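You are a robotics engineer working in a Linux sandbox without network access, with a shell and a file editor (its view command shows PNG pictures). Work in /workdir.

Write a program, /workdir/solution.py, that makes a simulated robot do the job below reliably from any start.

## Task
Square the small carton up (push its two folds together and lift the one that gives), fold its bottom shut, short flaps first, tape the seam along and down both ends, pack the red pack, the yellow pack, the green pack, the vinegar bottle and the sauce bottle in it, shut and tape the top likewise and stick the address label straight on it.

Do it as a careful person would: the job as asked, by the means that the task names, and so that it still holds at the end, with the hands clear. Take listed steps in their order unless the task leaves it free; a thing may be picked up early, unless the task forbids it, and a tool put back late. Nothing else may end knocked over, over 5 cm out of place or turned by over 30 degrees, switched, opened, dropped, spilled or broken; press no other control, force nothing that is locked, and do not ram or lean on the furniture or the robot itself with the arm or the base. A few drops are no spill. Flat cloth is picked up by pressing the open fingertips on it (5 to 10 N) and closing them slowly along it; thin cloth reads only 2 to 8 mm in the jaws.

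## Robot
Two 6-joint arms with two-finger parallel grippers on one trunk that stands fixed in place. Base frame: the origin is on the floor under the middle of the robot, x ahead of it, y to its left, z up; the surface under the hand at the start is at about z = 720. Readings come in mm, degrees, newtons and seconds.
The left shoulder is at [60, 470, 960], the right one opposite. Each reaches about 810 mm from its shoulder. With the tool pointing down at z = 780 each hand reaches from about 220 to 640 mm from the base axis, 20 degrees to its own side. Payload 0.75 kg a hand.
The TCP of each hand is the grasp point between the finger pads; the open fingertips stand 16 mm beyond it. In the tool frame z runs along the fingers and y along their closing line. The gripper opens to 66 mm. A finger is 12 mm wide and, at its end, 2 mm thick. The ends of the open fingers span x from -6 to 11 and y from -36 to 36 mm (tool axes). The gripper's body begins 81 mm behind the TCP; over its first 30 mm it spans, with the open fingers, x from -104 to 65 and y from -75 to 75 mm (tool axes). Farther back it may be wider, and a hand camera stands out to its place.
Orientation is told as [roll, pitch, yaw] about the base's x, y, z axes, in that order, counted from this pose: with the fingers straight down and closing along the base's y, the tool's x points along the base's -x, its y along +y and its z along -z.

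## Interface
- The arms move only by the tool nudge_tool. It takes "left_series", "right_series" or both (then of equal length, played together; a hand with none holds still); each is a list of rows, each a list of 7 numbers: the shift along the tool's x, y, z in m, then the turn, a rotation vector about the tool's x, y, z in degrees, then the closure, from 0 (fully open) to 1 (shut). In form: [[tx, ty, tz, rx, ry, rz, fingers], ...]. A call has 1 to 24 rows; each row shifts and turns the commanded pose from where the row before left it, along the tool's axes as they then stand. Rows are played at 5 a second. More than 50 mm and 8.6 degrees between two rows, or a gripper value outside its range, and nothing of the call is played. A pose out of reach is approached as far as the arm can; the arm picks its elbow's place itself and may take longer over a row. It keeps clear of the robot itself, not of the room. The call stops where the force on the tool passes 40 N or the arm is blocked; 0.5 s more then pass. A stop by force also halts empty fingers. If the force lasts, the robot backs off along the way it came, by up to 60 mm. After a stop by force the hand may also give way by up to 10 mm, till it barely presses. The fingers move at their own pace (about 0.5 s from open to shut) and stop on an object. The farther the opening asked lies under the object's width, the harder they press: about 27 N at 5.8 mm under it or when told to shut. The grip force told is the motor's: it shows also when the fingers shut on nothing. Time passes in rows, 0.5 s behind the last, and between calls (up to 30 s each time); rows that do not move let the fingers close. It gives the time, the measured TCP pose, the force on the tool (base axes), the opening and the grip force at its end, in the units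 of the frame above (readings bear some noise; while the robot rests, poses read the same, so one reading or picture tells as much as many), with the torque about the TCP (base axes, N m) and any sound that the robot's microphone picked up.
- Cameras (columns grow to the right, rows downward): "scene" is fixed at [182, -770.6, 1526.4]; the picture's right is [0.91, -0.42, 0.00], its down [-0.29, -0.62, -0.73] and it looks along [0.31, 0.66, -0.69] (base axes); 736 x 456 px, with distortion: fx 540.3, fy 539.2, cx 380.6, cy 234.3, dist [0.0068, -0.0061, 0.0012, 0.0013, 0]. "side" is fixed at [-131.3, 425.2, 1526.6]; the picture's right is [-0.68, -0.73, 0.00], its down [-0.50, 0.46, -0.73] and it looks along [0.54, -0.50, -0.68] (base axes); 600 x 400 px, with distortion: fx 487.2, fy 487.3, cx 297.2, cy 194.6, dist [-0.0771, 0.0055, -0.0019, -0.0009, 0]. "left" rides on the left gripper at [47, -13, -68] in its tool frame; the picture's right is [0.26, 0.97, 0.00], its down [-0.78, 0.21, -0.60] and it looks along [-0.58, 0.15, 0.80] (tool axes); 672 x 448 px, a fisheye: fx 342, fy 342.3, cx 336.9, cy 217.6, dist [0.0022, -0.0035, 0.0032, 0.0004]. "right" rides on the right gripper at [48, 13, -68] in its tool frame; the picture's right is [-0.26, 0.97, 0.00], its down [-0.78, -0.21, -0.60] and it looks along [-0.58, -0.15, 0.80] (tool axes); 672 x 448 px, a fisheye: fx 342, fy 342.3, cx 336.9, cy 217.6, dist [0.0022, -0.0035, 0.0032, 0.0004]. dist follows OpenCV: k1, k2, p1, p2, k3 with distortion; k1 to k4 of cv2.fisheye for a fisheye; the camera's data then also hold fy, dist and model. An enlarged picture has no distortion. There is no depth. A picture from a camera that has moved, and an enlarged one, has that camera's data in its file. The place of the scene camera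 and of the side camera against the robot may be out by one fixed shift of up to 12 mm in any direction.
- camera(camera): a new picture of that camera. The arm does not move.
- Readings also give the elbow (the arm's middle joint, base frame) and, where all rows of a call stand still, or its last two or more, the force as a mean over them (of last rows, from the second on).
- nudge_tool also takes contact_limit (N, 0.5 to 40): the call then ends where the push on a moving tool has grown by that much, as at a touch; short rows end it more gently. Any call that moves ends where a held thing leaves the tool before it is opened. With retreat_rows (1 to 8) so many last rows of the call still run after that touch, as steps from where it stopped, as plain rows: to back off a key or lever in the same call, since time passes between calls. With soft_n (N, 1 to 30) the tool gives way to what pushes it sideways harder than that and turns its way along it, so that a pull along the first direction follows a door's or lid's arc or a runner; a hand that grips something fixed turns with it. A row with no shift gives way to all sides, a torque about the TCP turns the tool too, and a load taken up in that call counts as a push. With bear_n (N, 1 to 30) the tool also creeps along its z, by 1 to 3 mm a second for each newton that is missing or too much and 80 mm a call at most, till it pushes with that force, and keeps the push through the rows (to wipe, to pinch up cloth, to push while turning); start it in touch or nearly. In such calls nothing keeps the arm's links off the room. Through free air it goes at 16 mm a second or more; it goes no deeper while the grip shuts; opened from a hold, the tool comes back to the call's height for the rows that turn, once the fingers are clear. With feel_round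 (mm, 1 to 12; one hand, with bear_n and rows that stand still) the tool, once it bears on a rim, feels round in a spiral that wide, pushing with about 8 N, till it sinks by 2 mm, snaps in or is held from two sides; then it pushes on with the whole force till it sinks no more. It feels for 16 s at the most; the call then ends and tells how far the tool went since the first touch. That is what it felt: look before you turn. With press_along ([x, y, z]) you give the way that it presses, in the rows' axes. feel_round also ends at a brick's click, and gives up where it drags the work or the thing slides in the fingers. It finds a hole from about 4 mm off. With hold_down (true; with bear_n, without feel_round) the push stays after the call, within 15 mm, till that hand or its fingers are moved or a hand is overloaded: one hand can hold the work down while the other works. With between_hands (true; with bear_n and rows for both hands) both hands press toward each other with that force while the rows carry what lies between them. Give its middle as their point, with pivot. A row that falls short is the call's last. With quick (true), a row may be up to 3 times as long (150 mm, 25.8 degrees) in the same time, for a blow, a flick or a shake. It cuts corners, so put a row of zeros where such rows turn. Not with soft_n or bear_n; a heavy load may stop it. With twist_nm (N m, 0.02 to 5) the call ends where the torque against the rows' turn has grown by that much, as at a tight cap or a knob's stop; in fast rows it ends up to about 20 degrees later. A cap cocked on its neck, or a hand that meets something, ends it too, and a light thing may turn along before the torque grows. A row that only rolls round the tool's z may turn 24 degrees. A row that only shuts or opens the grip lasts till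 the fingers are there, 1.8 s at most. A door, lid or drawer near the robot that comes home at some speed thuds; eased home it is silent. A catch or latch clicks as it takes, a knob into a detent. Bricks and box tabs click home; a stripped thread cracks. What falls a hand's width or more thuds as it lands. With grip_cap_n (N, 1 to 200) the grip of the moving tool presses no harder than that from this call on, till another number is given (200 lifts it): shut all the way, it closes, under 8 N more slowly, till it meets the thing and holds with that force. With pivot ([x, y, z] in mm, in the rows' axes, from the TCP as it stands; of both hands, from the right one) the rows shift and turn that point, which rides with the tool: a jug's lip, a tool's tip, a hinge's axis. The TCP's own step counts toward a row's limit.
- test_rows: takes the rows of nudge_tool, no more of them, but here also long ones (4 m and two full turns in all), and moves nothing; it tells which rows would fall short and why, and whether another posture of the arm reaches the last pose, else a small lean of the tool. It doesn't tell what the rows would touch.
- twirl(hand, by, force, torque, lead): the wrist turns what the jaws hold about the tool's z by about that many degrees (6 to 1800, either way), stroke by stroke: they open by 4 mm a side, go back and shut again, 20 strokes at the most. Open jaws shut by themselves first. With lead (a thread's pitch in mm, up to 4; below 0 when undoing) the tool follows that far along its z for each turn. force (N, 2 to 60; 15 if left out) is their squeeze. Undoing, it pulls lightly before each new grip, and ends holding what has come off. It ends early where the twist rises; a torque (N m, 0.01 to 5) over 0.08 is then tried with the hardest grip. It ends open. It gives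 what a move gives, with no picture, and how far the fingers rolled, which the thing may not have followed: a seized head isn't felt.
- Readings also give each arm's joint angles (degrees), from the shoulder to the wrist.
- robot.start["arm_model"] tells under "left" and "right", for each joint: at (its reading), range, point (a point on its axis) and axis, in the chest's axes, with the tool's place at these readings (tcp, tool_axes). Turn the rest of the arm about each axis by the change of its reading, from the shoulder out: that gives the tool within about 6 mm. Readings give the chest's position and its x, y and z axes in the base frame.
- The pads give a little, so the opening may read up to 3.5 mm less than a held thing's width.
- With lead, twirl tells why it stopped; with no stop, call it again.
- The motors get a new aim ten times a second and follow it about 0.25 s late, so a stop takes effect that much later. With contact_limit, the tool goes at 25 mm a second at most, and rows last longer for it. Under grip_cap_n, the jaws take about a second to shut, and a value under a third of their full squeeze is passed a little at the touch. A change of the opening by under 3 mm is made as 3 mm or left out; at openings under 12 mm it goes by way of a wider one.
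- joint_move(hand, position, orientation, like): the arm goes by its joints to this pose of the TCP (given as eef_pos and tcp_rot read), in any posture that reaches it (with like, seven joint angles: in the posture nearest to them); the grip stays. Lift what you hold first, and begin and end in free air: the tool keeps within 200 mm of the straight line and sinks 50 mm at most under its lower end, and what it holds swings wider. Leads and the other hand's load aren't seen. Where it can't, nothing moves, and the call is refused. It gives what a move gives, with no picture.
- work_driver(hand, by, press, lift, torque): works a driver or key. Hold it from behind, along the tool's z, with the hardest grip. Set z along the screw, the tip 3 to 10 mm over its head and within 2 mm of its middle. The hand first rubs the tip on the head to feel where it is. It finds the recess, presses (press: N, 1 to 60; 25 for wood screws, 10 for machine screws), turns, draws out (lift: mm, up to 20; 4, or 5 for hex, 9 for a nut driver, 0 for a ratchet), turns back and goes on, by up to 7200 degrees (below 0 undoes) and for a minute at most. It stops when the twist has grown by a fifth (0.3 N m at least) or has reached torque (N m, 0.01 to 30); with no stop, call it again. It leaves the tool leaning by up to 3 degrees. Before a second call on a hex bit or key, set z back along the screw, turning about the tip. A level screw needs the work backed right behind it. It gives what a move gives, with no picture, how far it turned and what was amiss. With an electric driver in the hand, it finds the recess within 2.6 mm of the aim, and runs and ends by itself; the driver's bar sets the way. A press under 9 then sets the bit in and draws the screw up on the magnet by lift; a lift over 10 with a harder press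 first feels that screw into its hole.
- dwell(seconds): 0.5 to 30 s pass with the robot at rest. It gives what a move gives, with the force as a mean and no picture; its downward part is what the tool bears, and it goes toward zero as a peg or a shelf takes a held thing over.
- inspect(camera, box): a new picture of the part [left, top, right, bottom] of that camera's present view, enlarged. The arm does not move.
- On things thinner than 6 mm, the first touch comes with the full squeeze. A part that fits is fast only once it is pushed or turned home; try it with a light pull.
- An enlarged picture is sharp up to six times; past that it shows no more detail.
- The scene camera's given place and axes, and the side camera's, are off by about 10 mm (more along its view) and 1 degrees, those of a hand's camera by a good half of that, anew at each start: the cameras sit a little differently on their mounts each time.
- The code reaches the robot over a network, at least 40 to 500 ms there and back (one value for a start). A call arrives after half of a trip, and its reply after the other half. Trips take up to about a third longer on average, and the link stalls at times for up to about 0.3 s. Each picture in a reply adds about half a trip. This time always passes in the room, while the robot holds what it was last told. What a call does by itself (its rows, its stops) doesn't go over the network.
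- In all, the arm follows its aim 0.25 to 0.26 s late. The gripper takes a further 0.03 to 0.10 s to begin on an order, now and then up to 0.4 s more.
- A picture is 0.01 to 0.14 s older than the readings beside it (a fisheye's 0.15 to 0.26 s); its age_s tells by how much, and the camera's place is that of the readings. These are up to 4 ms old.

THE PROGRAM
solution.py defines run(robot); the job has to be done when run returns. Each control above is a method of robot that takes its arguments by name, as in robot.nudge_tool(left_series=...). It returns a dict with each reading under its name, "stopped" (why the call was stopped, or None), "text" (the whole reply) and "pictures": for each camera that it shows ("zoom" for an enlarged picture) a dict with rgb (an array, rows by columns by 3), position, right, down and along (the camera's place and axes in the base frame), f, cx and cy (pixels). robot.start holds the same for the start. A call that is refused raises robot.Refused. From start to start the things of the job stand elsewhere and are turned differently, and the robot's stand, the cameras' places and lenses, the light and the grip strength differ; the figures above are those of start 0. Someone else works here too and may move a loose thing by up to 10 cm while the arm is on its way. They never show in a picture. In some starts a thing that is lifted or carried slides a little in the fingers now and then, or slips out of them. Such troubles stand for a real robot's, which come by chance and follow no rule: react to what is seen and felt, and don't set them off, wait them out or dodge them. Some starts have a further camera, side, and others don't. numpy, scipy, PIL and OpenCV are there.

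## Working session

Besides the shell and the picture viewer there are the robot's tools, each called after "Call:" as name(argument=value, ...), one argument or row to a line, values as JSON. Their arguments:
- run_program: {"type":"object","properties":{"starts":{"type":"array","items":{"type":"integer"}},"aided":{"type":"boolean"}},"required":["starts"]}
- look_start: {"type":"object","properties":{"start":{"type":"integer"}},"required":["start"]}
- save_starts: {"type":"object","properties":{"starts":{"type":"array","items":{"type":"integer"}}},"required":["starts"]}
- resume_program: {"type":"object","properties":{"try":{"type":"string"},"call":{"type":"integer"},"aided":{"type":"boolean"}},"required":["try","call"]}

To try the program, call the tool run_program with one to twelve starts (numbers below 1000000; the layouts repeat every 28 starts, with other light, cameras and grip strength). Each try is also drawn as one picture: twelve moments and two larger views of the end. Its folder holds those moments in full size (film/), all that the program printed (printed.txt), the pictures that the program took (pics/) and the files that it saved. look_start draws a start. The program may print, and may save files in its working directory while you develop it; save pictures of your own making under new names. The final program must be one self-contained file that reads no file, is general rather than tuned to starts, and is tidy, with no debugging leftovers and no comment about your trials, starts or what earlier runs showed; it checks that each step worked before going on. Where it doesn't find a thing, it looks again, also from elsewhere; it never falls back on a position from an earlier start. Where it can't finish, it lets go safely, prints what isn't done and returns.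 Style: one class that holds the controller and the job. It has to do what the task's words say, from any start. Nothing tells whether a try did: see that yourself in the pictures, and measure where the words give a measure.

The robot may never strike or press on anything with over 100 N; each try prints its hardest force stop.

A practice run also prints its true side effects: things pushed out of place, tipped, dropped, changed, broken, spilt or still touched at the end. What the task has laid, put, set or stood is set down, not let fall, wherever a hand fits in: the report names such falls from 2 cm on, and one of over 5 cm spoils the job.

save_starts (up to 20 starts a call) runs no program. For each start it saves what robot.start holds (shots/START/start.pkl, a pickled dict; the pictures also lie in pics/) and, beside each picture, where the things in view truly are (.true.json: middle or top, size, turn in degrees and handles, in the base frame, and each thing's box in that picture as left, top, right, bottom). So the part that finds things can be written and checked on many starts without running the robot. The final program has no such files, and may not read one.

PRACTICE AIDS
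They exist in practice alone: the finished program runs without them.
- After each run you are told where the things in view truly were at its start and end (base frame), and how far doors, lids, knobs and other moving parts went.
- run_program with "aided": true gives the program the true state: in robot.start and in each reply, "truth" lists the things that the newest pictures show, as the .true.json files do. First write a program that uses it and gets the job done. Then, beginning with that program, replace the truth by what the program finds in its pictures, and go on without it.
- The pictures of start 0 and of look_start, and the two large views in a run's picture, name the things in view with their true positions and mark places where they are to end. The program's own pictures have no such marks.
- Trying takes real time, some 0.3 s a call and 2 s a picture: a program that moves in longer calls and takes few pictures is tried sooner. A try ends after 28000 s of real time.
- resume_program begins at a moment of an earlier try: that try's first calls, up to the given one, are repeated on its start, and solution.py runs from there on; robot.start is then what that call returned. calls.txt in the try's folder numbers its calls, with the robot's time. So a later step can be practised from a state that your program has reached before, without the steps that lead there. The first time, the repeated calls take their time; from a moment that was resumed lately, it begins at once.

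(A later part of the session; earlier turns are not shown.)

```bash
cd /workdir; cat src/a_base.py src/b_const.py src/d_shapes.py
```

```text
"""Squares up, tapes, packs and labels a small carton with two arms.

Lengths are in mm, angles in degrees, forces in N. A pose is a 4 x 4 matrix in
the base frame. The box frame has its origin in the middle of the four walls,
u along the seam (left end to right end), z up and w = z x u.
"""
import itertools

import cv2
import numpy as np
from scipy import ndimage
from scipy.spatial.transform import Rotation

X, Y, Z = np.eye(3)
HANDS = ('left', 'right')
SIDE = {'left': 1, 'right': -1}
TABLE = 720.0

# Arm: link lengths, joint ranges, and the servos' stiffness (N m/rad) and dead band.
UPPER_ARM, ELBOW_OFFSET, FOREARM, HAND = 300.0, 59.55, 300.0, 199.7
LOW = np.array([-175, -104, 2, -175, -105, -175.0])
HIGH = np.array([175, 70, 178, 175, 126, 175.0])
STIFFNESS = np.array([81, 300, 350, 60, 100, 30.0])
DEAD_BAND = np.array([0.2, 0.68, 0.5, 0.25, 0.22, 0.18])
BACKLASH = 0.08
OPENING = 66.0
TIP = np.array([3, 0, 16.0])
NO_PUSH = (np.zeros(3), TIP)


class Trouble(Exception):
    """A step did not work."""


def unit(v):
    v = np.asarray(v, float)
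    return v / np.linalg.norm(v, axis=-1, keepdims=True)


def length(v):
    return np.linalg.norm(v, axis=-1)


def sin(a):
    return np.sin(np.radians(a))


def cos(a):
    return np.cos(np.radians(a))


def tan(a):
    return np.tan(np.radians(a))


def atan(y, x):
    return np.degrees(np.arctan2(y, x))


def wrap(a, period=360):
    return (a + period / 2) % period - period / 2


def rot(axis, angle=1.0):
    """Rotation matrices about an axis, or from rotation vectors."""
    v = np.multiply.outer(angle, np.asarray(axis, float))
    return Rotation.from_rotvec(v.reshape(-1, 3), degrees=True).as_matrix().reshape(*v.shape, 3)


def rotvec(R):
    v = Rotation.from_matrix(R.reshape(-1, 3, 3)).as_rotvec(degrees=True)
    return v.reshape(R.shape[:-1])


def pose(p=(0, 0, 0), R=np.eye(3)):
    p = np.asarray(p, float)
    T = np.zeros(np.broadcast_shapes(p.shape[:-1], R.shape[:-2]) + (4, 4))
    T[..., :3, :3], T[..., :3, 3], T[..., 3, 3] = R, p, 1
    return T


def level(x, y, z, yaw):
    return pose((x, y, z), rot(Z, yaw))


def yaw_of(T):
    return atan(T[1, 0], T[0, 0])


def inv(T):
    return np.linalg.inv(T)


def place(T, points):
    """Points of a frame (or of many frames) in the base frame."""
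    points = np.asarray(points, float)
    shift = T[..., :3, 3] if points.ndim == 1 else T[..., None, :3, 3]
    return points @ np.swapaxes(T[..., :3, :3], -1, -2) + shift


def axes(z, x=None, y=None):
    """Rotation with the given z axis and its x or y as near as may be to the one given."""
    z = unit(z)
    y = unit(np.cross(z, x if y is None else np.cross(y, z)))
    return np.stack([np.cross(y, z), y, z], axis=-1)


def between(A, B, n):
    """n poses on the straight way from A to B, A left out."""
    k = np.arange(1, n + 1) / n
    return pose(A[:3, 3] + np.outer(k, B[:3, 3] - A[:3, 3]), A[:3, :3] @ rot(rotvec(A[:3, :3].T @ B[:3, :3]), k))


def gap(A, B):
    """Distance and angle between poses."""
    turn = np.swapaxes(A[..., :3, :3], -1, -2) @ B[..., :3, :3]
    return length(A[..., :3, 3] - B[..., :3, 3]), length(rotvec(turn))


def chain(hand, q):
    """Joint points, joint axes and tool pose for joint angles of shape (..., 6)."""
    s, q = SIDE[hand], np.asarray(q, float)
    a = rot(-s * Z, q[..., 0])
    b = a @ rot(Y, q[..., 1])
    c = b @ rot(Y, q[..., 2] - 90)
    d = c @ rot(-s * X, q[..., 3])
    e = d @ rot(Y, q[..., 4])
    f = e @ rot(-s * X, q[..., 5])
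    shoulder = np.broadcast_to([60.0, 470.0 * s, 960.0], q.shape[:-1] + (3,))
    elbow = shoulder + b @ [ELBOW_OFFSET, 0, UPPER_ARM]
    wrist = elbow + FOREARM * c[..., 0]
    points = np.stack([shoulder, shoulder, elbow, wrist, wrist, wrist], axis=-2)
    lines = np.stack([-s * a[..., 2], a[..., 1], a[..., 1], -s * c[..., 0], d[..., 1], -s * e[..., 0]], axis=-2)
    return points, lines, pose(wrist + HAND * f[..., 0], np.stack([-f[..., 2], f[..., 1], f[..., 0]], axis=-1))


def forward(hand, q):
    return chain(hand, q)[2]


def inverse(hand, T):
    """Joint angles (elbow up, wrist bent down) for tool poses; NaN where out of reach."""
    s, upper = SIDE[hand], np.hypot(UPPER_ARM, ELBOW_OFFSET)
    v = place(T, [0, 0, -HAND]) - [60, 470 * s, 960]
    swing, rise, d = atan(v[..., 1], v[..., 0]), atan(v[..., 2], length(v[..., :2])), length(v)
    far = d >= upper + FOREARM
    d = np.minimum(d, upper + FOREARM - 1e-6)
    up = rise + np.degrees(np.arccos(np.clip((upper ** 2 + d * d - FOREARM ** 2) / (2 * upper * d), -1, 1)))
    down = np.degrees(np.arccos(np.clip((FOREARM ** 2 + d * d - upper ** 2) / (2 * FOREARM * d), -1, 1))) - rise
    q2 = 90 - up - atan(ELBOW_OFFSET, UPPER_ARM)
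    M = np.swapaxes(rot(Z, swing) @ rot(Y, down), -1, -2) @ T[..., :3, :3]
    q = np.stack([-s * swing, q2, 90 - q2 + down, -s * atan(M[..., 1, 2], -M[..., 2, 2]),
                  np.degrees(np.arccos(np.clip(M[..., 0, 2], -1, 1))), -s * atan(M[..., 0, 1], -M[..., 0, 0])], axis=-1)
    return np.where(far[..., None], np.nan, q)


def jacobian(hand, q, point=None):
    """Shift of a point on the tool (mm) and its turn, each per degree of the joints."""
    points, lines, T = chain(hand, q)
    point = T[..., :3, 3] if point is None else point
    shift = np.radians(np.cross(lines, point[..., None, :] - points))
    return np.swapaxes(np.concatenate([shift, lines], axis=-1), -1, -2)


def sag(hand, q):
    """How far the joints give under the arm's own weight."""
    points, lines, T = chain(hand, q)
    wrist = points[..., 3, :]

    def torque(at):
        return np.cross(lines, at[..., None, :] - points)[..., 2] * -9.81e-3

    return (torque(wrist) * [0, 0, 0.277, 0, 0, 0]
            + torque(wrist + 100 * T[..., :3, 2]) * [0, 0.208, -0.101, 0.406, 0.246, 0]
            + torque(wrist - 30 * T[..., :3, 0]) * [0, 0, 0, 0, 0, 0.134])

# Pairs of postures (left, right) from which the table is surveyed and the arms are calibrated.
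SURVEY = [((18, -10, 102, 13, 85, 18), (40, 25, 48, 18, 106, 45)),
          ((-39, -17, 132, 53, 86, 27), (73, 36, 52, -23, 113, 0)),
          ((28, 45, 35, 4, 113, 32), (23, 42, 46, 36, 88, 102)),
          ((65, 37, 64, -34, 114, -16), (28, -22, 142, 65, 39, 15)),
          ((61, 13, 82, 2, 67, -7), (49, -29, 128, -25, 68, 122)),
          ((45, 18, 72, 26, 74, 40), (-40, -10, 125, 35, 92, -5)),
          ((62, 49, 32, -15, 93, 127), (-17, 17, 84, 9, 87, -18)),
          ((26, 51, 43, 54, 74, 89), (7, 4, 92, 5, 88, 7))]
REST = np.array([25.0, -15, 100, 0, 95, 25])

# Outline of an open finger's end as its camera sees it (tool frame).
FINGER_OUTLINE = np.array([[[-9, 33.2, -19.4], [-2.4, 33.2, 13.6]], [[-1, 33.2, 15.6], [7.3, 33.2, 15.6]],
                           [[8.7, 34.6, 13.6], [15.3, 48.8, -19.4]]])

PACKS = ('red pack', 'yellow pack', 'green pack')
BOTTLES = ('vinegar bottle', 'sauce bottle')
# Size of each thing's block, and its middle in the thing's frame.
SHAPES = {**{name: ((72, 35, 112), (0, 0, 56)) for name in PACKS},
          **{name: ((34, 34, 92), (0, 0, 46)) for name in BOTTLES},
          'tray': ((200, 250, 15), (0, 0, 7.5)), 'feeder': ((120, 118, 75), (0, 0, 37.5)),
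          'label': ((100, 114, 4), (0, 0, 0)), 'gun': ((307, 125, 58), (0, 0, 29)),
          'flat carton': ((370, 286, 13), (0, 0, 6.5)), 'box': ((226, 156, 288), (0, 0, 0))}


def block_points(x, y, z, spacing):
    grids = [np.linspace(a, b, max(2, round((b - a) / spacing) + 1)) for a, b in (x, y, z)]
    points = np.array(list(itertools.product(*grids)))
    return points[np.any((points == points.min(0)) | (points == points.max(0)), axis=1)]


GRIPPER_BODY = np.concatenate([block_points((-22, 22), (-77, 77), (-102, -75), 24),
                               block_points((-104, -58), (-23, 23), (-140, -97), 24),
                               block_points((42, 65), (-26, 26), (-98, -66), 26),
                               block_points((-33, 33), (-33, 33), (-225, -110), 33)])


def finger_points(opening, first=0):
    """Points on the fingers' edges (tool frame), from `first` mm behind their ends."""
    back = np.array([d for d in (0, 8, 18, 30, 45, 60, 75, 90) if d >= first], float)
    wide, thick = np.minimum(0.21 * back, 15), np.minimum(1.5 + 0.43 * back, 32)
    return np.concatenate([np.column_stack([x, side * (opening / 2 + y + 0 * back), 16 - back])
                           for x in (-3 - wide, 9 + wide) for y in (0, thick) for side in (1, -1)])


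def hand_points(opening, first=0):
    return np.concatenate([finger_points(opening, first), GRIPPER_BODY])


def block(T, size, middle=(0, 0, 0)):
    """An obstacle: a block of the given size about a point of a frame."""
    return inv(T @ pose(middle)), np.array(size, float) / 2


def distance(points, blocks):
    """Least distance of points (..., n, 3) from the blocks; below zero inside."""
    least = np.full(points.shape[:-2], np.inf)
    for T, half in blocks:
        d = np.abs(points @ T[:3, :3].T + T[:3, 3]) - half
        least = np.minimum(least, (length(np.maximum(d, 0)) + np.minimum(d.max(-1), 0)).min(-1))
    return least


def joint_room(q):
    """Degrees left to the nearest joint limit, stretched elbow or straight wrist, for each path (..., n, 6)."""
    room = np.minimum(q - [*LOW[:2], 16, LOW[3], 8, LOW[5]], HIGH - q).min(axis=(-1, -2))
    if q.shape[-2] > 1:
        room = np.minimum(room, 100 - np.abs(np.diff(q, axis=-2)).max(axis=(-1, -2)))
    return np.nan_to_num(room, nan=-99)


TABLE_TOP = block(pose((600, 0, TABLE - 50)), (830, 2000, 100))
ROBOT_STAND = block(pose((0, 0, 635)), (350, 1200, 400))
FAR_SIDE = block(pose((900, 0, 800)), (380, 2000, 360))
HAND_BALLS = np.array([[0, 0, -190, 40], [0, 0, -140, 38], [0, 0, -90, 30], [0, 52, -88, 30], [0, -52, -88, 30],
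                       [-80, 0, -118, 36], [52, 0, -82, 28], [0, 36, -45, 26], [0, -36, -45, 26], [3, 0, 0, 22]])


def arm_balls(hand, q):
    """Middles and radii of balls that cover an arm."""
    points, _, T = chain(hand, q)
    k = np.linspace(0, 1, 6)[:-1, None]
    links = [points[..., [i], :] * (1 - k) + points[..., [i + 1], :] * k for i in (1, 2)]
    return np.concatenate(links + [place(T, HAND_BALLS[:, :3])], axis=-2), np.r_[[50] * 6, [42] * 4, HAND_BALLS[:, 3]]


def apart(left, right):
    """Distance between the arms at given joint angles."""
    (a, radii), (b, _) = arm_balls('left', np.nan_to_num(left)), arm_balls('right', np.nan_to_num(right))
    return (length(a[..., :, None, :] - b[..., None, :, :]) - radii - radii[:, None]).min(axis=(-1, -2))


def ease(hand, poses, points, blocks):
    """How well paths of tool poses (..., n, 4, 4) fit: the lesser of clearance and twice the joints' room."""
    poses = np.asarray(poses)
    score = np.array(2.0 * joint_room(inverse(hand, poses)))
    good = score > 0
    score[good] = np.minimum(score[good], distance(place(poses[good], points), blocks).min(-1))
    return score


def touching(point, R, tip):
    """Tool pose with orientation R that puts `tip` (tool frame) at a point."""
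    return pose(np.asarray(point, float) - np.einsum('...ij,...j->...i', R, np.asarray(tip, float)), R)


def spaced(poses, n=3):
    """Poses with n - 1 more between each two."""
    return np.concatenate([poses[:1]] + [between(a, b, n) for a, b in zip(poses, poses[1:])])
```

```bash
cd /workdir; cat src/m_control.py src/m_plan.py
```

```text
    def __init__(self, robot):
        self.robot = robot
        self.reply = robot.start
        self.sounds = []
        self.zero = {h: np.zeros(6) for h in HANDS}
        self.mount = {h: np.eye(4) for h in HANDS}
        self.bias = {h: np.zeros(6) for h in HANDS}
        self.load = {h: (0.0, np.zeros(3)) for h in HANDS}
        self.opening = {h: OPENING for h in HANDS}
        self.held = {h: np.zeros((0, 3)) for h in HANDS}
        self.things = {}
        self.aim, self.goal, self.sense, self.push = {}, {}, {}, {}
        for hand in HANDS:
            self.restart(hand)

    # ------------------------------------------------------------------ arms

    def read_pose(self, hand):
        turn = Rotation.from_euler('xyz', self.reply[hand + '_tcp_rot'], degrees=True).as_matrix()
        return pose(self.reply[hand + '_eef_pos'], turn * [-1, 1, -1])

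    def joints(self, hand):
        """True joint angles: the readings, sharpened by the pose reading, plus the zero errors."""
        q = np.delete(np.array(self.reply[hand + '_joint angles'], float), 2)
        T, read = forward(hand, q), self.read_pose(hand)
        miss = np.r_[read[:3, 3] - T[:3, 3], rotvec(read[:3, :3] @ T[:3, :3].T)]
        J = jacobian(hand, q)
        return q + np.linalg.solve(J.T @ J + 0.05 * np.eye(6), J.T @ miss) + self.zero[hand]

    def tool(self, hand):
        return forward(hand, self.joints(hand))

    def wanted(self, hand):
        return forward(hand, self.goal[hand])

    def restart(self, hand):
        """Takes the measured pose as the commanded one, as the robot does after a stop."""
        self.aim[hand] = self.read_pose(hand)
        self.goal[hand] = self.joints(hand)
        self.sense[hand] = np.zeros(6)
        self.push[hand] = NO_PUSH

    def give(self, hand, q, force, point):
        """Joint offsets at which the soft joints exert a force at a point of the tool."""
        J = np.degrees(jacobian(hand, q, place(forward(hand, q), point))[..., :3, :]) / 1000
        offset = np.einsum('...ij,...i->...j', J, force) / STIFFNESS
        shift = length(np.einsum('...ij,...j->...i', J, offset)) * 1000
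        return np.degrees(offset) * np.minimum(1, 50 / np.maximum(shift, 1e-9))[..., None]

    def commands(self, hand, path, push, free):
        """Joint commands that make up for dead band, sag, load and the push along a path."""
        last, sense, senses = self.joints(hand) if free else self.goal[hand], self.sense[hand], []
        for q in path:
            sense, last = np.clip(sense + (q - last) / 0.15, -1, 1), q
            senses.append(sense)
        k = np.arange(1, len(path) + 1)[:, None] / len(path)
        weight, middle = self.load[hand]
        before = self.give(hand, path, *self.push[hand])
        offset = before + k * (self.give(hand, path, *push) - before) + self.give(hand, path, weight * Z, middle)
        self.goal[hand], self.sense[hand], self.push[hand] = path[-1], sense, push
        return path + DEAD_BAND * senses - sag(hand, path) - self.bias[hand] - self.zero[hand] + offset

    def drive(self, paths, opening=None, push=None, free=False, **options):
        """Plays joint paths of equal length. Openings and pushes are reached at the end.

        Returns False if the robot stopped early. In free air the arms learn their steady error.
        """
        opening, push, rows = opening or {}, push or {}, {}
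        aims, widths = {}, {}
        for hand, path in paths.items():
            path = np.array(path, float)
            if np.isnan(path).any():
                raise Trouble(f'a pose is out of the {hand} arm\'s reach')
            command = self.commands(hand, path, push.get(hand, self.push[hand]), free)
            aims[hand] = np.concatenate([[self.aim[hand]], forward(hand, np.clip(command, LOW + 0.3, HIGH - 0.3))])
            widths[hand] = np.broadcast_to(opening.get(hand, self.opening[hand]), len(path))
        sizes = np.max([np.maximum(d / 49, a / 8.4) for T in aims.values() for d, a in [gap(T[:-1], T[1:])]], axis=0)
        parts = np.maximum(np.ceil(sizes), 1).astype(int)
        for hand, T in aims.items():
            T = aims[hand] = np.concatenate([T[:1]] + [between(a, b, n) for a, b, n in zip(T, T[1:], parts)])
            steps = inv(T[:-1]) @ T[1:]
            widths[hand] = np.repeat(widths[hand], parts)
            closure = np.clip(1 - widths[hand] / OPENING, 0, 1)
            rows[hand] = np.column_stack([steps[:, :3, 3] / 1000, rotvec(steps[:, :3, :3]), closure])
        for first in range(0, parts.sum(), 24):
            last = min(first + 24, parts.sum())
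            self.take(self.robot.nudge_tool(**{h + '_series': r[first:last].tolist() for h, r in rows.items()},
                                            **options))
            for hand in paths:
                self.aim[hand], self.opening[hand] = aims[hand][last], widths[hand][last - 1]
            if self.reply['stopped'] or any('approached' in key for key in self.reply):
                for hand in paths:
                    self.restart(hand)
                return False
        for hand in paths if free else ():
            miss = self.joints(hand) - self.goal[hand]
            if np.abs(miss).max() < 1.5:
                self.bias[hand] = self.bias[hand] + 0.4 * miss
        return True

    def take(self, reply):
        self.reply = reply
        self.sounds += [line for line in reply['text'].split('\n') if line.startswith('heard')]

    def follow(self, poses, **options):
        """Plays tool poses, one row each."""
        return self.drive({h: inverse(h, np.array(T)) for h, T in poses.items()}, **options)

    def move(self, targets, step=30.0, rows=1, **options):
        """Moves the tools straight to their targets, at most `step` mm a row."""
        gaps = [gap(self.wanted(h), T) for h, T in targets.items()]
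        rows = max(rows, *(int(np.ceil(max(d / step, a / 5.5))) for d, a in gaps))
        return self.follow({h: between(self.wanted(h), T, rows) for h, T in targets.items()}, **options)

    def shift(self, shifts, **options):
        return self.move({h: pose(v) @ self.wanted(h) for h, v in shifts.items()}, **options)

    def swing(self, postures, free=True, **options):
        """Moves the arms straight in joint space."""
        rows = 2
        for hand, q in postures.items():
            T = forward(hand, np.linspace(self.goal[hand], q, 21))
            d, a = gap(T[:-1], T[1:])
            rows = max(rows, int(np.ceil(20 * max(d.max() / 38, a.max() / 6.8))))
        paths = {h: np.linspace(self.goal[h], q, rows + 1)[1:] for h, q in postures.items()}
        return self.drive(paths, free=free, **options)
    # ------------------------------------------------------------------ getting about

    def obstacles(self, *but):
        """Blocks for the furniture and for all known things but the named ones."""
        blocks = [ROBOT_STAND, FAR_SIDE] + ([] if 'table' in but else [TABLE_TOP])
        return blocks + [block(T, *SHAPES[name]) for name, T in self.things.items() if name not in but]

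    def clearance(self, paths, blocks):
        """Least room along joint paths, at each step, to the blocks and between the arms."""
        rooms = [apart(*(paths.get(h, self.goal[h]) for h in HANDS)) - 5]
        for hand, q in paths.items():
            points = np.concatenate([hand_points(self.opening[hand]), self.held[hand]])
            forearm = arm_balls(hand, q)[0][..., 5:10, :]
            rooms += [distance(place(forward(hand, q), points), blocks), distance(forearm, blocks) - 42]
        return np.min(rooms, axis=0)

    def raised(self, hand, q, height):
        """A posture above the given one, drawn toward the shoulder as far as the reach needs."""
        T = forward(hand, q)
        back = unit([60 - T[0, 3], 470 * SIDE[hand] - T[1, 3], 0])
        for pull in range(0, 160, 20):
            high = inverse(hand, pose(height * Z + pull * back) @ T)
            if joint_room(high[None]) > 4:
                return high
        return q

    def route(self, postures, blocks):
        """The roomiest of a few ways through joint space, as a list of postures for all the hands."""
        best = (-np.inf, None)
        for first, rest, last in itertools.product((0, 70, 160), (False, True), (0, 70, 160)):
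            stops = [{h: self.goal[h] for h in postures}]
            stops += [{h: self.raised(h, self.goal[h], first) for h in postures}] if first else []
            stops += [{h: REST for h in postures}] if rest else []
            stops += [{h: self.raised(h, q, last) for h, q in postures.items()}] if last else []
            stops += [postures]
            room = self.clearance({h: np.concatenate([np.linspace(a[h], b[h], 16) for a, b in zip(stops, stops[1:])])
                                   for h in postures}, blocks)
            needed = np.minimum(25, np.minimum(room[0] + np.arange(len(room)), room[-1] + np.arange(len(room))[::-1]))
            score = min((room - needed).min(), -4) - 0.5 * len(stops) - 0.6 * rest
            if score > best[0]:
                best = (score, stops[1:], room.min() - min(room[0], room[-1], 8))
            if score >= -5:
                break
        return best[1] if best[2] > -3 else None

    def travel(self, targets, opening=None):
        """Brings hands to poses or postures by a clear way."""
        postures = {h: np.asarray(T, float) if np.ndim(T) == 1 else inverse(h, T) for h, T in targets.items()}
        if np.isnan(list(postures.values())).any():
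            raise Trouble('a place is out of reach')
        stops = self.route(postures, self.obstacles())
        if stops is None and len(postures) > 1:
            return [self.travel({h: q}, opening) for h, q in
                    sorted(postures.items(), key=lambda item: self.route(dict([item]), self.obstacles()) is None)]
        if stops is None:
            raise Trouble('no clear way for the ' + next(iter(postures)) + ' arm')
        for stop in stops:
            if not self.swing(stop, opening=opening if stop is stops[-1] else None):
                raise Trouble('an arm was stopped on its way')

    def settle(self, targets, tolerance=1.0, tries=3):
        """Moves in free air, then takes out what the readings show to be left."""
        self.move(targets, step=12, free=True)
        for _ in range(tries):
            off = {h: T for h, T in targets.items() if gap(self.tool(h), T)[0] > tolerance}
            if not off:
                break
            self.move(off, free=True)

    def rest(self, *hands):
        self.travel({h: REST for h in hands or HANDS}, opening={h: OPENING for h in hands or HANDS
                                                                if not len(self.held[h])})
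```

```bash
cd /workdir; cat src/m_square.py src/m_job.py dv.py solution.py build.py
```

```text
    # ------------------------------------------------------------------ squaring up

    @staticmethod
    def fold_touch(hand, angle, offset, flip, out=0.0, up=0.0):
        """Fingertip and tool pose, in the flat carton's frame, on a fold when the walls stand at an angle.

        Only the very edge of a fingertip can start a fold: a flat face clamps its two layers.
        """
        angle = np.asarray(angle, float)
        zero = np.zeros(angle.shape)
        if hand == 'left':
            lean, tip = np.interp(angle, [0, 45, 90], [22, 26, 47]), np.array([-2.0, 0, 16])
            R = rot(Y, -lean) @ axes(-Z, x=-X)
            point = [-35 - 150 * cos(np.minimum(angle, 90)) - out, offset + zero, 2.5 + up + zero]
        else:
            lean, tip = np.interp(angle, [0, 20, 60, 90], [10, 14, 14, 8]), np.array([3, 33.0 * flip, 16])
            R = rot(Y, lean) @ axes(-Z, y=X * flip)
            point = [185 + 150 * np.minimum(cos(angle), 0) + out, offset + zero, 3.7 + 150 * sin(angle) + up]
        return tip, touching(np.stack(point, axis=-1), R, tip)

    def plan_squaring(self):
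        """Where the flat carton has to lie, and where on the folds to push, for both hands to fit."""
        flat, blocks = self.things['flat carton'], self.obstacles('flat carton', 'table')
        moves = np.array(list(itertools.product(range(-50, 21, 10), range(-60, 61, 20), range(-18, 19, 6))))
        places = flat @ pose(moves * [1, 1, 0], rot(Z, moves[:, 2]))
        rim = along([[(185 * a, 143 * b, 5), (185 * c, 143 * d, 5)] for a, b, c, d in
                     ((1, 1, 1, -1), (1, -1, -1, -1), (-1, -1, -1, 1), (-1, 1, 1, 1))], 15)[0]
        halfway = flat @ pose(moves * [0.5, 0.5, 0], rot(Z, moves[:, 2] / 2))
        free = np.minimum(distance(place(places, rim), blocks), distance(place(halfway, rim), blocks) + 4)
        keep = (free > 9) | ~moves.any(1)
        places, effort = places[keep], (length(moves * [1, 1, 3]) / 25 + 8 * moves.any(1))[keep]
        angles, best = np.array([2, 2, 30, 60, 90, 135]), (-np.inf,)
        for offset, flip in itertools.product((0, -25, 25), (1, -1)):
            scores = [ease(hand, places[:, None] @ self.fold_touch(hand, angles, offset, flip, up=80 * np.eye(6)[0])[1],
                           hand_points(OPENING, 8), blocks) for hand in HANDS]
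            room = np.minimum(*scores)
            score = np.minimum(room, 22) - effort - abs(offset) / 25
            if score.max() > best[0]:
                best = (score.max(), room[score.argmax()], places[score.argmax()], offset, flip)
        return best[1:]

    def slide_carton(self, target):
        """Presses on the flat carton with both hands and draws it to another place."""
        flat, blocks = self.things['flat carton'], self.obstacles('flat carton', 'table')
        way = np.concatenate([[pose(50 * Z) @ flat, flat], between(flat, target, 12), [pose(50 * Z) @ target]])
        paths = {}
        for hand in HANDS:
            s = SIDE[hand]
            grips = np.array([touching((-s * u, 0, 10), axes(-Z + s * X * tan(lean), y=Y * flip), (3, 0, 16))
                              for u in (110, 90) for lean in (0, 10, 20) for flip in (1, -1)])
            options = way @ grips[:, None]
            paths[hand] = options[np.minimum(ease(hand, options, hand_points(OPENING, 8), blocks), 30).argmax()]
        self.travel({h: paths[h][0] for h in HANDS}, opening={h: OPENING for h in HANDS})
        self.move({h: pose(6 * Z) @ paths[h][1] for h in HANDS}, step=15, free=True)
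        self.move({h: paths[h][1] for h in HANDS}, rows=3, push={h: (-9 * Z, TIP) for h in HANDS})
        drag = {h: 5 * unit(paths[h][-2, :3, 3] - paths[h][1, :3, 3]) for h in HANDS}
        self.follow({h: paths[h][2:5] for h in HANDS}, push={h: (drag[h] - 9 * Z, TIP) for h in HANDS})
        self.follow({h: paths[h][5:-1] for h in HANDS})
        self.move({h: paths[h][-2] for h in HANDS}, rows=2, push={h: (-6 * Z, TIP) for h in HANDS})
        self.move({h: paths[h][-1] for h in HANDS}, step=12, push={h: NO_PUSH for h in HANDS})
        self.things['flat carton'] = target

    def open_sleeve(self, offset, flip, height):
        """Pushes the folds together, lifts the right one and works the creases. False if it stays flat."""
        flat = self.things['flat carton']
        u, tips, level_of = flat[:3, 0], {h: self.fold_touch(h, 0, 0, flip)[0] for h in HANDS}, {}

        def at(angle, out=0.0, up=0.0, hands=HANDS):
            return {h: flat @ self.fold_touch(h, angle, offset, flip, out, up + level_of.get(h, 0))[1] for h in hands}

        def squeeze(force):
            return {h: (SIDE[h] * force * u, tips[h]) for h in HANDS}

        def tip(hand):
            return place(inv(flat) @ self.tool(hand), tips[hand])

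        self.travel(at(2, 9, 80), opening={h: OPENING for h in HANDS})
        self.settle(at(2, 9, 25))
        self.settle(at(2, 9, 6))
        self.move({**at(2, 9, -5, ['left']), **at(2, 9, -11, ['right'])}, step=4)
        level_of = {'left': tip('left')[2], 'right': tip('right')[2] + height}
        self.move(at(2, 9, 7), free=True)
        self.settle(at(2, 7), tolerance=0.7)
        self.move(at(2), rows=4, push=squeeze(2))
        self.note('touch')
        self.move(at(2), rows=3, push=squeeze(10))
        self.move(at(9), rows=4)
        self.move(at(9), rows=4, push=squeeze(25))
        self.note(9)
        for angle, force in ((16, 25), (24, 22), (34, 15)):
            self.move(at(angle), rows=5, push=squeeze(force))
            self.note(angle)
        if length(tip('right') - tip('left')) > 363:
            self.move(at(4), step=8, push=squeeze(10))
            self.move(at(2, 9), rows=5, push=squeeze(0))
            self.move(at(2, 9, 80), step=15)
            return False
        for angle, force in ((46, 9), (60, 5), (74, 3), (88, 2)):
            self.move(at(angle), rows=5, step=8, push=squeeze(force))
            self.note(angle)
        self.move(at(88, 0, -6, ['right']), rows=4, push={'right': (-2 * u - 7 * Z, tips['right'])})
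        self.move(at(88, 25, 20, ['left']), step=12, push={'left': NO_PUSH})
        self.move(at(60, 10, 190, ['left']))
        self.move(at(60, 60, 230, ['left']))
        self.follow(at(np.linspace(92, 137, 14), 0, -2, ['right']), push={'right': (-u - 3 * Z, tips['right'])})
        self.note(135)
        self.take(self.robot.dwell(seconds=9))
        self.follow(at(np.arange(135, 89, -5), 5, 4, ['right']), push={'right': NO_PUSH})
        self.move(at(90, 22, 14, ['right']), step=10)
        self.move(at(90, 22, 70, ['right']))
        del self.things['flat carton']
        self.things['box'] = flat @ pose((75, 0, 76.6), rot(X, -90))
        return True
    # ------------------------------------------------------------------ the job

    def survey(self):
        """Looks over the table with both hand cameras and calibrates the arms from the pictures."""
        views = []
        for postures in SURVEY:
            self.swing(dict(zip(HANDS, np.array(postures, float))))
            self.drive({h: [self.goal[h]] * 2 for h in HANDS})
            views += [self.view_of(h, self.robot.camera(camera=h)['pictures'][h]) for h in HANDS]
        if self.calibrate(views) < 200:
            raise Trouble('the cameras show too little to calibrate the arms')
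        return views
"""Dev harness around job.Packer (not part of the final program)."""
import sys,pickle,os,time,traceback
import numpy as np
np.set_printoptions(precision=1,suppress=True,linewidth=170)
import job
from job import *
def tolog(): sys.stdout=open('log.txt','w',buffering=1)
class Spy:
    """wraps the robot: counts calls, keeps truths"""
    def __init__(s,robot,n=0):
        s.r=robot; s.start=robot.start; s.Refused=robot.Refused; s.T={}; s.n=n; s.note(robot.start)
    def note(s,r):
        s.last=r
        for t in r.get('truth',[]): s.T[t['name']]=t
    def __getattr__(s,k):
        f=getattr(s.r,k)
        def g(**a):
            r=f(**a); s.n+=1; s.note(r)
            if r.get('stopped'): print('   STOP',r['stopped'][:140])
            for key in r:
                if 'approached' in key: print('   SHORT',key,r[key])
            return r
        return g
def ncalls(robot): return robot.n
def handcam(h):
    s=SIDE[h]; return pose([47,-13*s,-68],np.column_stack([unit([.26*s,.97,0]),unit([-.78,.21*s,-.6]),unit([-.58,.15*s,.8])]))
def view(h,eye,target,roll=0,up=16):
    C=handcam(h); ca=rot(Y,up)@C[:3,2]; d=unit(np.array(target,float)-eye)
    R=axes(d,x=rot(d,roll)@-X)@axes(ca,x=X).T
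    return pose(np.array(eye,float)-R@C[:3,3],R)
def lv(t,z=TABLE): return level(t['centre'][0],t['centre'][1],z,t['yaw'])
def world(T):
    W={'flat carton':lv(T['small carton'])@pose((75,0,0))}
    for n in PACKS+BOTTLES: W[n]=lv(T[n],726)
    W['tray']=lv(T['yellow pack'])@pose((40,0,0)); W['label']=lv(T['address label'],795); W['feeder']=lv(T['address label'])@pose((0,26,0))
    W['gun']=lv(T['red tape gun']) if 'red tape gun' in T else level(W['feeder'][0,3]+20,W['feeder'][1,3]-160,TABLE,12)
    return W
MOCK=bool(os.environ.get('MOCK'))
class Dev(Packer):
    def __init__(s,robot,state=None):
        Packer.__init__(s,Spy(robot))
        if state:
            d=pickle.load(open(state,'rb')); s.robot.T={**d.pop('_T'),**s.robot.T}; s.robot.n=d.pop('_n'); s.__dict__.update(d)
    def save(s,name):
        d={k:v for k,v in s.__dict__.items() if k not in('robot',)}; d['reply']={k:v for k,v in s.reply.items() if k not in('pictures','truth')}
        pickle.dump(dict(d,_T=s.robot.T,_n=s.robot.n),open(name+'.pkl','wb')); print('SAVED',name,'call',s.robot.n,'t',round(s.reply['t']))
    def carton(s):
        T={t['name']:t for t in s.robot.last.get('truth',[])}; sh=lambda n:''.join(w[0] for w in n.split()[2:])
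        c=T.get('small carton'); return ' '.join(f"{sh(n)}:{t['now']:.0f}" for n,t in sorted(T.items()) if 'now' in t and 'carton' in n and abs(t['now'])>.5 and sh(n)!='bw')+(f" c{[int(x) for x in c['centre']]} {c['yaw']:.0f} {c['tilt']}" if c else '')
    def note(s,tag,hands=HANDS,frame=None):
        F=frame if frame is not None else s.things.get('box',s.things.get('flat carton',np.eye(4))); R=F[:3,:3].T
        print(tag,f"t{s.reply['t']:.0f}",*[f"{h[0]} e{R@(s.tool(h)-s.wanted(h))[:3,3]} F{(R@s.reply[h+'_force']).round().astype(int)}" for h in hands],'|',s.carton(),*s.sounds); s.sounds=[]
    def survey(s):
        if MOCK: s.swing({h:np.array(q,float) for h,q in zip(HANDS,SURVEY[-1])}); return []
        V=Packer.survey(s); pickle.dump((s.zero,s.mount,V,dict(s.robot.T)),open('survey.pkl','wb')); print('zero',*[s.zero[h] for h in HANDS]); return V
    def peek(s,c='scene'): s.robot.camera(camera=c)
def guard(f):
    def run(robot):
        if not MOCK: tolog()
        try: f(robot)
        except Exception: traceback.print_exc(file=sys.stdout)
    return run
import sys; sys.path.insert(0,'/workdir')
from dv import *
@guard
def run(robot):
    p=Dev(robot); p.survey(); p.things=world(p.robot.T); p.save('s0')
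    t=time.time(); room,F,offset,flip=p.plan_squaring(); D=inv(p.things['flat carton'])@F; print('plan',round(room),D[:2,3],round(yaw_of(D)),offset,flip,round(time.time()-t,1))
    if gap(D,np.eye(4))[0]>1 or abs(yaw_of(D))>1:
        p.slide_carton(F); p.peek(); p.note('slid')
        if not MOCK: G=world(p.robot.T)['flat carton']; print('slide error',(inv(F)@G)[:2,3],yaw_of(inv(F)@G)); p.things['flat carton']=G
    p.save('s1'); print(p.open_sleeve(offset,flip,0)); p.rest(); p.peek(); p.note('end'); p.save('s2')
"""Concatenates src/ into job.py (the self-contained program)."""
import glob
mod=''.join(open(f).read() for f in sorted(glob.glob('/workdir/src/[a-l]_*.py')))
order=['control','plan','sight','find','square','carry','flaps','tape','pack','label','job']
import os
meth='\n'.join(open(f'/workdir/src/m_{n}.py').read() for n in order if os.path.exists(f'/workdir/src/m_{n}.py'))
open('/workdir/job.py','w').write(mod+'\n\nclass Packer:\n    """The controller and the job."""\n\n'+meth+'\n\ndef run(robot):\n    Packer(robot).work()\n')
```

```bash
cd /workdir; cat src/c_optics.py src/m_sight.py mock.py; cat tools/last.sh tools/log.sh tools/world.py tools/load.py
```

```text
def pixels(view, points):
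    """Where points of the base frame appear in a picture."""
    p = (np.asarray(points, float) - view['pose'][:3, 3]) @ view['pose'][:3, :3]
    k = view['dist']
    if view['model'] == 'fisheye':
        r = np.maximum(length(p[..., :2]), 1e-9)
        t = np.arctan2(r, p[..., 2])
        xy = p[..., :2] * (t * np.polyval([*k[::-1], 1], t * t) / r)[..., None]
    else:
        xy = p[..., :2] / np.maximum(p[..., 2:], 1)
        x, y, r2 = xy[..., 0], xy[..., 1], np.minimum((xy * xy).sum(-1), 1.5)
        xy = (xy * np.polyval([k[4], k[1], k[0], 1], r2)[..., None]
              + np.stack([2 * k[2] * x * y + k[3] * (r2 + 2 * x * x), k[2] * (r2 + 2 * y * y) + 2 * k[3] * x * y], -1))
    return xy * view['focal'] + view['centre']


def sight_lines(view, uv):
    """Unit vectors in the camera's frame through pixels of a fisheye picture."""
    xy = (np.asarray(uv, float) - view['centre']) / view['focal']
    t = r = np.maximum(length(xy), 1e-9)
    for _ in range(4):
        t = r / np.polyval([*view['dist'][::-1], 1], t * t)
    return np.concatenate([xy * (np.sin(t) / r)[..., None], np.cos(t)[..., None]], axis=-1)


def features(view):
    grey = cv2.createCLAHE(2.0, (6, 4)).apply(cv2.cvtColor(view['rgb'], cv2.COLOR_RGB2GRAY))
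    keys, looks = cv2.SIFT_create(2500, contrastThreshold=0.015).detectAndCompute(grey, None)
    if len(keys) < 2:
        return np.zeros((2, 2)), np.zeros((2, 128), np.float32)
    return np.array([k.pt for k in keys]) - 0.25, np.sqrt(looks / np.maximum(looks.sum(1, keepdims=True), 1))


def matches(first, second):
    """Pixels of two pictures that look alike, and like no others."""
    likeness = first[1] @ second[1].T
    rows, best = np.arange(len(likeness)), likeness.argmax(1)
    mutual, top = likeness.argmax(0)[best] == rows, likeness[rows, best]
    likeness[rows, best] = 0
    good = mutual & (1 - top < 0.55 * (1 - likeness.max(1)))
    return first[0][good], second[0][best[good]]


def sample(image, uv):
    """Colours at pixel places of any shape; NaN outside the picture."""
    flat = uv.reshape(-1, 2).astype(np.float32)
    flat = np.concatenate([flat, np.zeros((-len(flat) % 1000, 2), np.float32)]).reshape(-1, 1000, 2)
    values = cv2.remap(image, flat, None, cv2.INTER_LINEAR, borderValue=(np.nan,) * 4)
    return values.reshape(-1, *image.shape[2:])[:uv.size // 2].reshape(uv.shape[:-1] + image.shape[2:])


def along(segments, spacing):
    """Points on line segments, and the direction at each."""
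    points, ways = [], []
    for a, b in np.asarray(segments, float):
        n = max(1, round(length(b - a) / spacing))
        points.append(a + np.outer((np.arange(n) + 0.5) / n, b - a))
        ways.append(np.tile(unit(b - a), (n, 1)))
    return np.concatenate(points), np.concatenate(ways)


def cross_sections(view, image, points, ways, reach):
    """An image sampled every half pixel across model edges; also the edges' pixels and normals."""
    uv = pixels(view, points)
    way = unit(pixels(view, points + ways) - uv + 1e-9)
    normal = way[:, ::-1] * [1, -1]
    spots = uv[:, None] + np.arange(-reach, reach + 0.1, 0.5)[:, None] * normal[:, None]
    return np.mean([sample(image, spots + k * way[:, None]) for k in (-1.5, 0, 1.5)], axis=0), uv, normal


def peaks(strength):
    """Offset from the middle (pixels) and height of each row's highest peak."""
    k = np.clip(strength.argmax(1), 1, strength.shape[1] - 2)
    a, b, c = (strength[np.arange(len(k)), k + i] for i in (-1, 0, 1))
    fine = np.clip((a - c) / np.minimum(2 * (a - 2 * b + c), -1e-9), -1, 1)
    return (k + fine - (strength.shape[1] - 1) / 2) / 2, b
    # ------------------------------------------------------------------ cameras

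    def photo(self, hand):
        """A picture of a hand's camera with the arm at rest."""
        self.drive({hand: [self.goal[hand]]})
        picture = self.robot.camera(camera=hand)['pictures'][hand]
        return self.view_of(hand, picture)

    def view_of(self, hand, picture):
        given = pose(picture['position'], axes(picture['along'], x=np.array(picture['right'])))
        view = {'rgb': picture['rgb'], 'hand': hand, 'model': picture['model'], 'dist': np.array(picture['dist']),
                'focal': np.array([picture['f'], picture['fy']]), 'centre': np.array([picture['cx'], picture['cy']]),
                'read': self.joints(hand) - self.zero[hand] - BACKLASH * self.sense[hand],
                'seat': inv(self.read_pose(hand)) @ given, 'opening': self.reply[hand + '_width']}
        return self.locate(view)

    def locate(self, view, slack=0.0):
        """Gives a picture the pose that follows from the present calibration."""
        hand = view['hand']
        view['joints'] = view['read'] + self.zero[hand] + slack
        view['tool'] = forward(hand, view['joints'])
        view['pose'] = view['tool'] @ self.mount[hand] @ view['seat']
        return view

    def calibrate(self, views):
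        """Finds the joints' zero errors and the cameras' seats from points seen in pairs of pictures.

        Each picture also gets a little slack of its own in every joint. Returns the number of
        point pairs that agree with the result.
        """
        found, pairs = [features(view) for view in views], []
        for i, j in itertools.combinations(range(len(views)), 2):
            a, b = matches(found[i], found[j])
            moved = length(a - b) > 6
            if moved.sum() >= 8:
                pairs.append((i, j, sight_lines(views[i], a[moved]), sight_lines(views[j], b[moved])))
        steady = {}
        for hand in HANDS:
            own = [view for view in views if view['hand'] == hand]
            steady[hand] = dict(own[0], grey=np.percentile([v['rgb'].mean(2) for v in own], 70, axis=0).astype('f'))
        spread = np.array(([2, 1, 1, 4, 3, 3] + [5, 5, 5, 0.3, 0.3, 0.3]) * 2 + [0.08] * 6 * len(views))
        state, agreeing = np.zeros(len(spread)), 0
        for tolerance in [30, 20, 14, 10, 7, 5, 3.5, 2.5, 2, 1.5, 1.2, 1, 0.8] + [0.7] * 7:
            effects = self.apply_calibration(views, state)
            normal, gradient, agreeing = np.diag(spread ** -2.0), state / spread ** 2, 0
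            for i, j, a, b in pairs:
                A, B = views[i]['pose'], views[j]['pose']
                a, b, base = a @ A[:3, :3].T, b @ B[:3, :3].T, B[:3, 3] - A[:3, 3]
                e, across = unit(base), np.cross(a, b)
                scale = views[i]['focal'][0] / np.hypot(length(np.cross(a, e)), length(np.cross(b, e)))
                miss = across @ e * scale
                slide = (across - np.outer(across @ e, e)) / length(base)
                rows = (np.hstack([-slide, np.radians(np.cross(a, np.cross(b, e)))]) @ effects[i]
                        + np.hstack([slide, np.radians(np.cross(b, np.cross(e, a)))]) @ effects[j]) * scale[:, None]
                weight = 1 / (1 + (miss / tolerance) ** 2) ** 2 / tolerance ** 2
                normal += rows.T * weight @ rows
                gradient += rows.T @ (weight * miss)
                agreeing += np.sum(np.abs(miss) < 1)
            for hand, first in zip(HANDS, (6, 18)) if tolerance < 2 else ():
                miss, rows = self.finger_misses(steady[hand], 12 if tolerance > 1 else 5)
                weight = 0.5 / (1 + (miss / tolerance / 3) ** 2)
                normal[first:first + 6, first:first + 6] += rows.T * weight @ rows
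                gradient[first:first + 6] += rows.T @ (weight * miss)
            state -= np.linalg.solve(normal, gradient)
        self.apply_calibration(views, state)
        return agreeing

    def apply_calibration(self, views, state):
        """Adopts a calibration and tells how each camera pose changes with each of its numbers."""
        for hand, part in zip(HANDS, state[:24].reshape(2, 12)):
            self.goal[hand] = self.goal[hand] + part[:6] - self.zero[hand]
            self.zero[hand] = part[:6].copy()
            eye = next(view['seat'][:3, 3] for view in views if view['hand'] == hand)
            self.mount[hand] = pose(eye + part[6:9], rot(part[9:])) @ pose(-eye)
        effects = np.zeros((len(views), 6, len(state)))
        for k, view in enumerate(views):
            own, first = slice(24 + 6 * k, 30 + 6 * k), 12 * HANDS.index(view['hand'])
            self.locate(view, state[own])
            J = jacobian(view['hand'], view['joints'], view['pose'][:3, 3])
            effects[k][:, own] = effects[k][:, first:first + 6] = J
            effects[k][:, first + 6:first + 12] = np.kron(np.eye(2), view['tool'][:3, :3])
        return effects

    def finger_misses(self, view, reach):
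        """How far the fingers' outline is drawn from where it is seen, and how the camera's seat changes that."""
        view = dict(view, pose=self.mount[view['hand']] @ view['seat'])
        points, ways = along(np.concatenate([FINGER_OUTLINE, FINGER_OUTLINE[:, ::-1] * [1, -1, 1]]), 3)
        grey, uv, normal = cross_sections(view, view['grey'], points, ways, reach)
        offset, _ = peaks(ndimage.gaussian_filter1d(np.nan_to_num(grey), 1.5, axis=1, order=1))
        arms = np.radians(points - view['pose'][:3, 3])
        changes = [X, Y, Z] + [np.cross(e, arms) for e in (X, Y, Z)]
        return -offset, np.stack([((pixels(view, points - c) - uv) * normal).sum(1) for c in changes], axis=1)
"""Kinematic stand-in for the robot (dev only)."""
import pickle,sys,copy,os
sys.path.insert(0,'/workdir')
from job import *
class Refused(Exception): pass
class Mock:
    Refused=Refused
    def __init__(s,start=0,truth=None):
        s.start=pickle.load(open(f'/workdir/shots/{start}/start.pkl','rb')); s.t=0; s.calls=0; s.pics=0
        sys.path.insert(0,'/workdir/tools'); import layout
        s.truth=list((truth or layout.truth(start)).values()); s.start['truth']=s.truth
        s.aim={h:pose(s.start[h+'_eef_pos'],Rotation.from_euler('xyz',s.start[h+'_tcp_rot'],degrees=True).as_matrix()*[-1,1,-1]) for h in HANDS}; s.w={h:66. for h in HANDS}
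    def reply(s):
        r=dict(stopped=None,text='',t=s.t,truth=s.truth); s.calls+=1
        for h in HANDS:
            q=inverse(h,s.aim[h]); q=q+sag(h,q); T=forward(h,q)
            r.update({h+'_eef_pos':T[:3,3].round(1).tolist(),h+'_tcp_rot':Rotation.from_matrix(T[:3,:3]*[-1,1,-1]).as_euler('xyz',degrees=True).round(1).tolist(),h+'_force':[0,0,0],h+'_moment':[0,0,0],h+'_width':s.w[h],h+'_gripper_force':0,h+'_joint angles':np.insert(q,2,0).round(1).tolist()})
        return r
    def nudge_tool(s,**k):
        n=set()
        for h in HANDS:
            for row in k.get(h+'_series',[]):
                assert length(np.array(row[:3]))<=.05 and length(np.array(row[3:6]))<=8.6 and 0<=row[6]<=1,row
                s.aim[h]=s.aim[h]@pose(np.array(row[:3])*1000,rot(row[3:6])); s.w[h]=66*(1-row[6]); n.add(len(k[h+'_series']))
        assert len(n)==1 and 1<=max(n)<=24,n
        s.t+=.5+.2*max(n); return s.reply()
    def dwell(s,seconds): s.t+=seconds; return s.reply()
    def camera(s,camera): s.pics+=1; return dict(stopped=None,text='',pictures={camera:copy.deepcopy(s.start['pictures'][camera])},truth=s.truth)
    def inspect(s,camera,box): s.pics+=1; return dict(stopped=None,text='',pictures={'zoom':copy.deepcopy(s.start['pictures'][camera])},truth=s.truth)
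if __name__=='__main__':
    os.environ['MOCK']='1'
    import runpy; os.makedirs('/tmp/mock',exist_ok=True); os.chdir('/tmp/mock'); os.environ['MOCK']='1'
    for a in sys.argv[1:] or ['0']:
        m=Mock(int(a)); runpy.run_path('/workdir/solution.py')['run'](m); sys.stdout=sys.__stdout__; print('start',a,'calls',m.calls,'pics',m.pics,'t',round(m.t))
#!/bin/bash
# montage of the pictures of the last run: last.sh cols scale [pattern] [run]
cd /workdir; R=${4:-$(ls -d runs/* | sort -V | tail -1)}
python3 tools/montage.py view/m.png $1 $2 $(ls $R/pics/*.png | grep -v '/000_' | grep -E "${3:-.}")
#!/bin/bash
cd /workdir; R=$(ls -d runs/* | sort -V | tail -1); cat $R/log.txt | cut -c1-${1:-220}
import sys; sys.path.insert(0,'/workdir'); sys.path.insert(0,'/workdir/tools')
from dv import *
import layout
def lv(t,z=TABLE): return level(t['centre'][0],t['centre'][1],z,t['yaw'])
def world(T):
    if isinstance(T,int): T=layout.truth(T)
    W={'flat':lv(T['small carton'])@pose((75,0,0))}
    for n in('red pack','yellow pack','green pack','vinegar bottle','sauce bottle'): W[n]=lv(T[n],726)
    W['tray']=lv(T['yellow pack'])@pose((40,0,0)); W['label']=lv(T['address label'],795); W['feeder']=lv(T['address label'])@pose((0,26,0))
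    W['gun']=lv(T['red tape gun']) if 'red tape gun' in T else level(W['feeder'][0,3]+20,W['feeder'][1,3]-160,TABLE,12)
    return W
def obstacles(W):
    B=[block(W[n],(72,35,112),(0,0,56)) for n in W if 'pack' in n]+[block(W[n],(34,34,92),(0,0,46)) for n in W if 'bottle' in n]
    return B+[block(W['tray'],(200,250,15),(0,0,7.5)),block(W['feeder'],(120,118,75),(0,0,37.5)),block(W['label'],(100,114,4)),block(W['gun'],(310,110,58),(0,0,29))]
import sys,pickle; sys.path.insert(0,'/workdir')
from dv import *
import mock
def mkview(p,h,q,sense,read,pic):
    given=pose(pic['position'],axes(pic['along'],x=np.array(pic['right'])))
    return p.locate({'rgb':pic['rgb'],'hand':h,'model':pic['model'],'dist':np.array(pic['dist']),'focal':np.array([pic['f'],pic['fy']]),'centre':np.array([pic['cx'],pic['cy']]),'read':q-BACKLASH*sense,'seat':inv(read)@given,'opening':66})
def load(run):
    shots,fixed,T=pickle.load(open(f'/workdir/runs/{run}/data.pkl','rb')); p=Packer(mock.Mock(0))
    V=[mkview(p,*s[:5]) for s in shots]; n=p.calibrate(V[:16]); [p.locate(v) for v in V[16:]]
    return p,V,T,n
def show(p):
    for h in HANDS: print('   ',h,p.zero[h].round(2).tolist(),(place(p.mount[h],handcam(h)[:3,3])-handcam(h)[:3,3]).round(1),rotvec(p.mount[h][:3,:3]).round(2).tolist())
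```

View /workdir/start0/pics/000_scene.png

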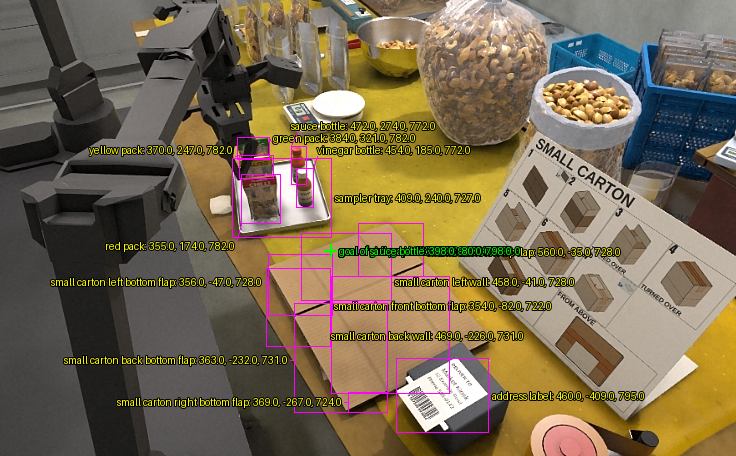

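```bash
cd /workdir; python build.py; python mock.py 13 1 2 3 7 2>&1 | grep -E "plan|start|Trouble"
```

```text
plan 18 [0. 0.] 0 -25 1 7.0
start 13 calls 39 pics 1 t 65
plan 23 [  0. -60.] -6 -25 1 6.4
start 1 calls 47 pics 2 t 83
plan 22 [  0. -40.] -6 0 -1 2.5
start 2 calls 45 pics 2 t 74
plan 23 [-10. -60.] -12 0 1 5.4
start 3 calls 47 pics 2 t 82
plan 19 [-50.  20.] -18 -25 -1 1.7
start 7 calls 44 pics 2 t 73
```

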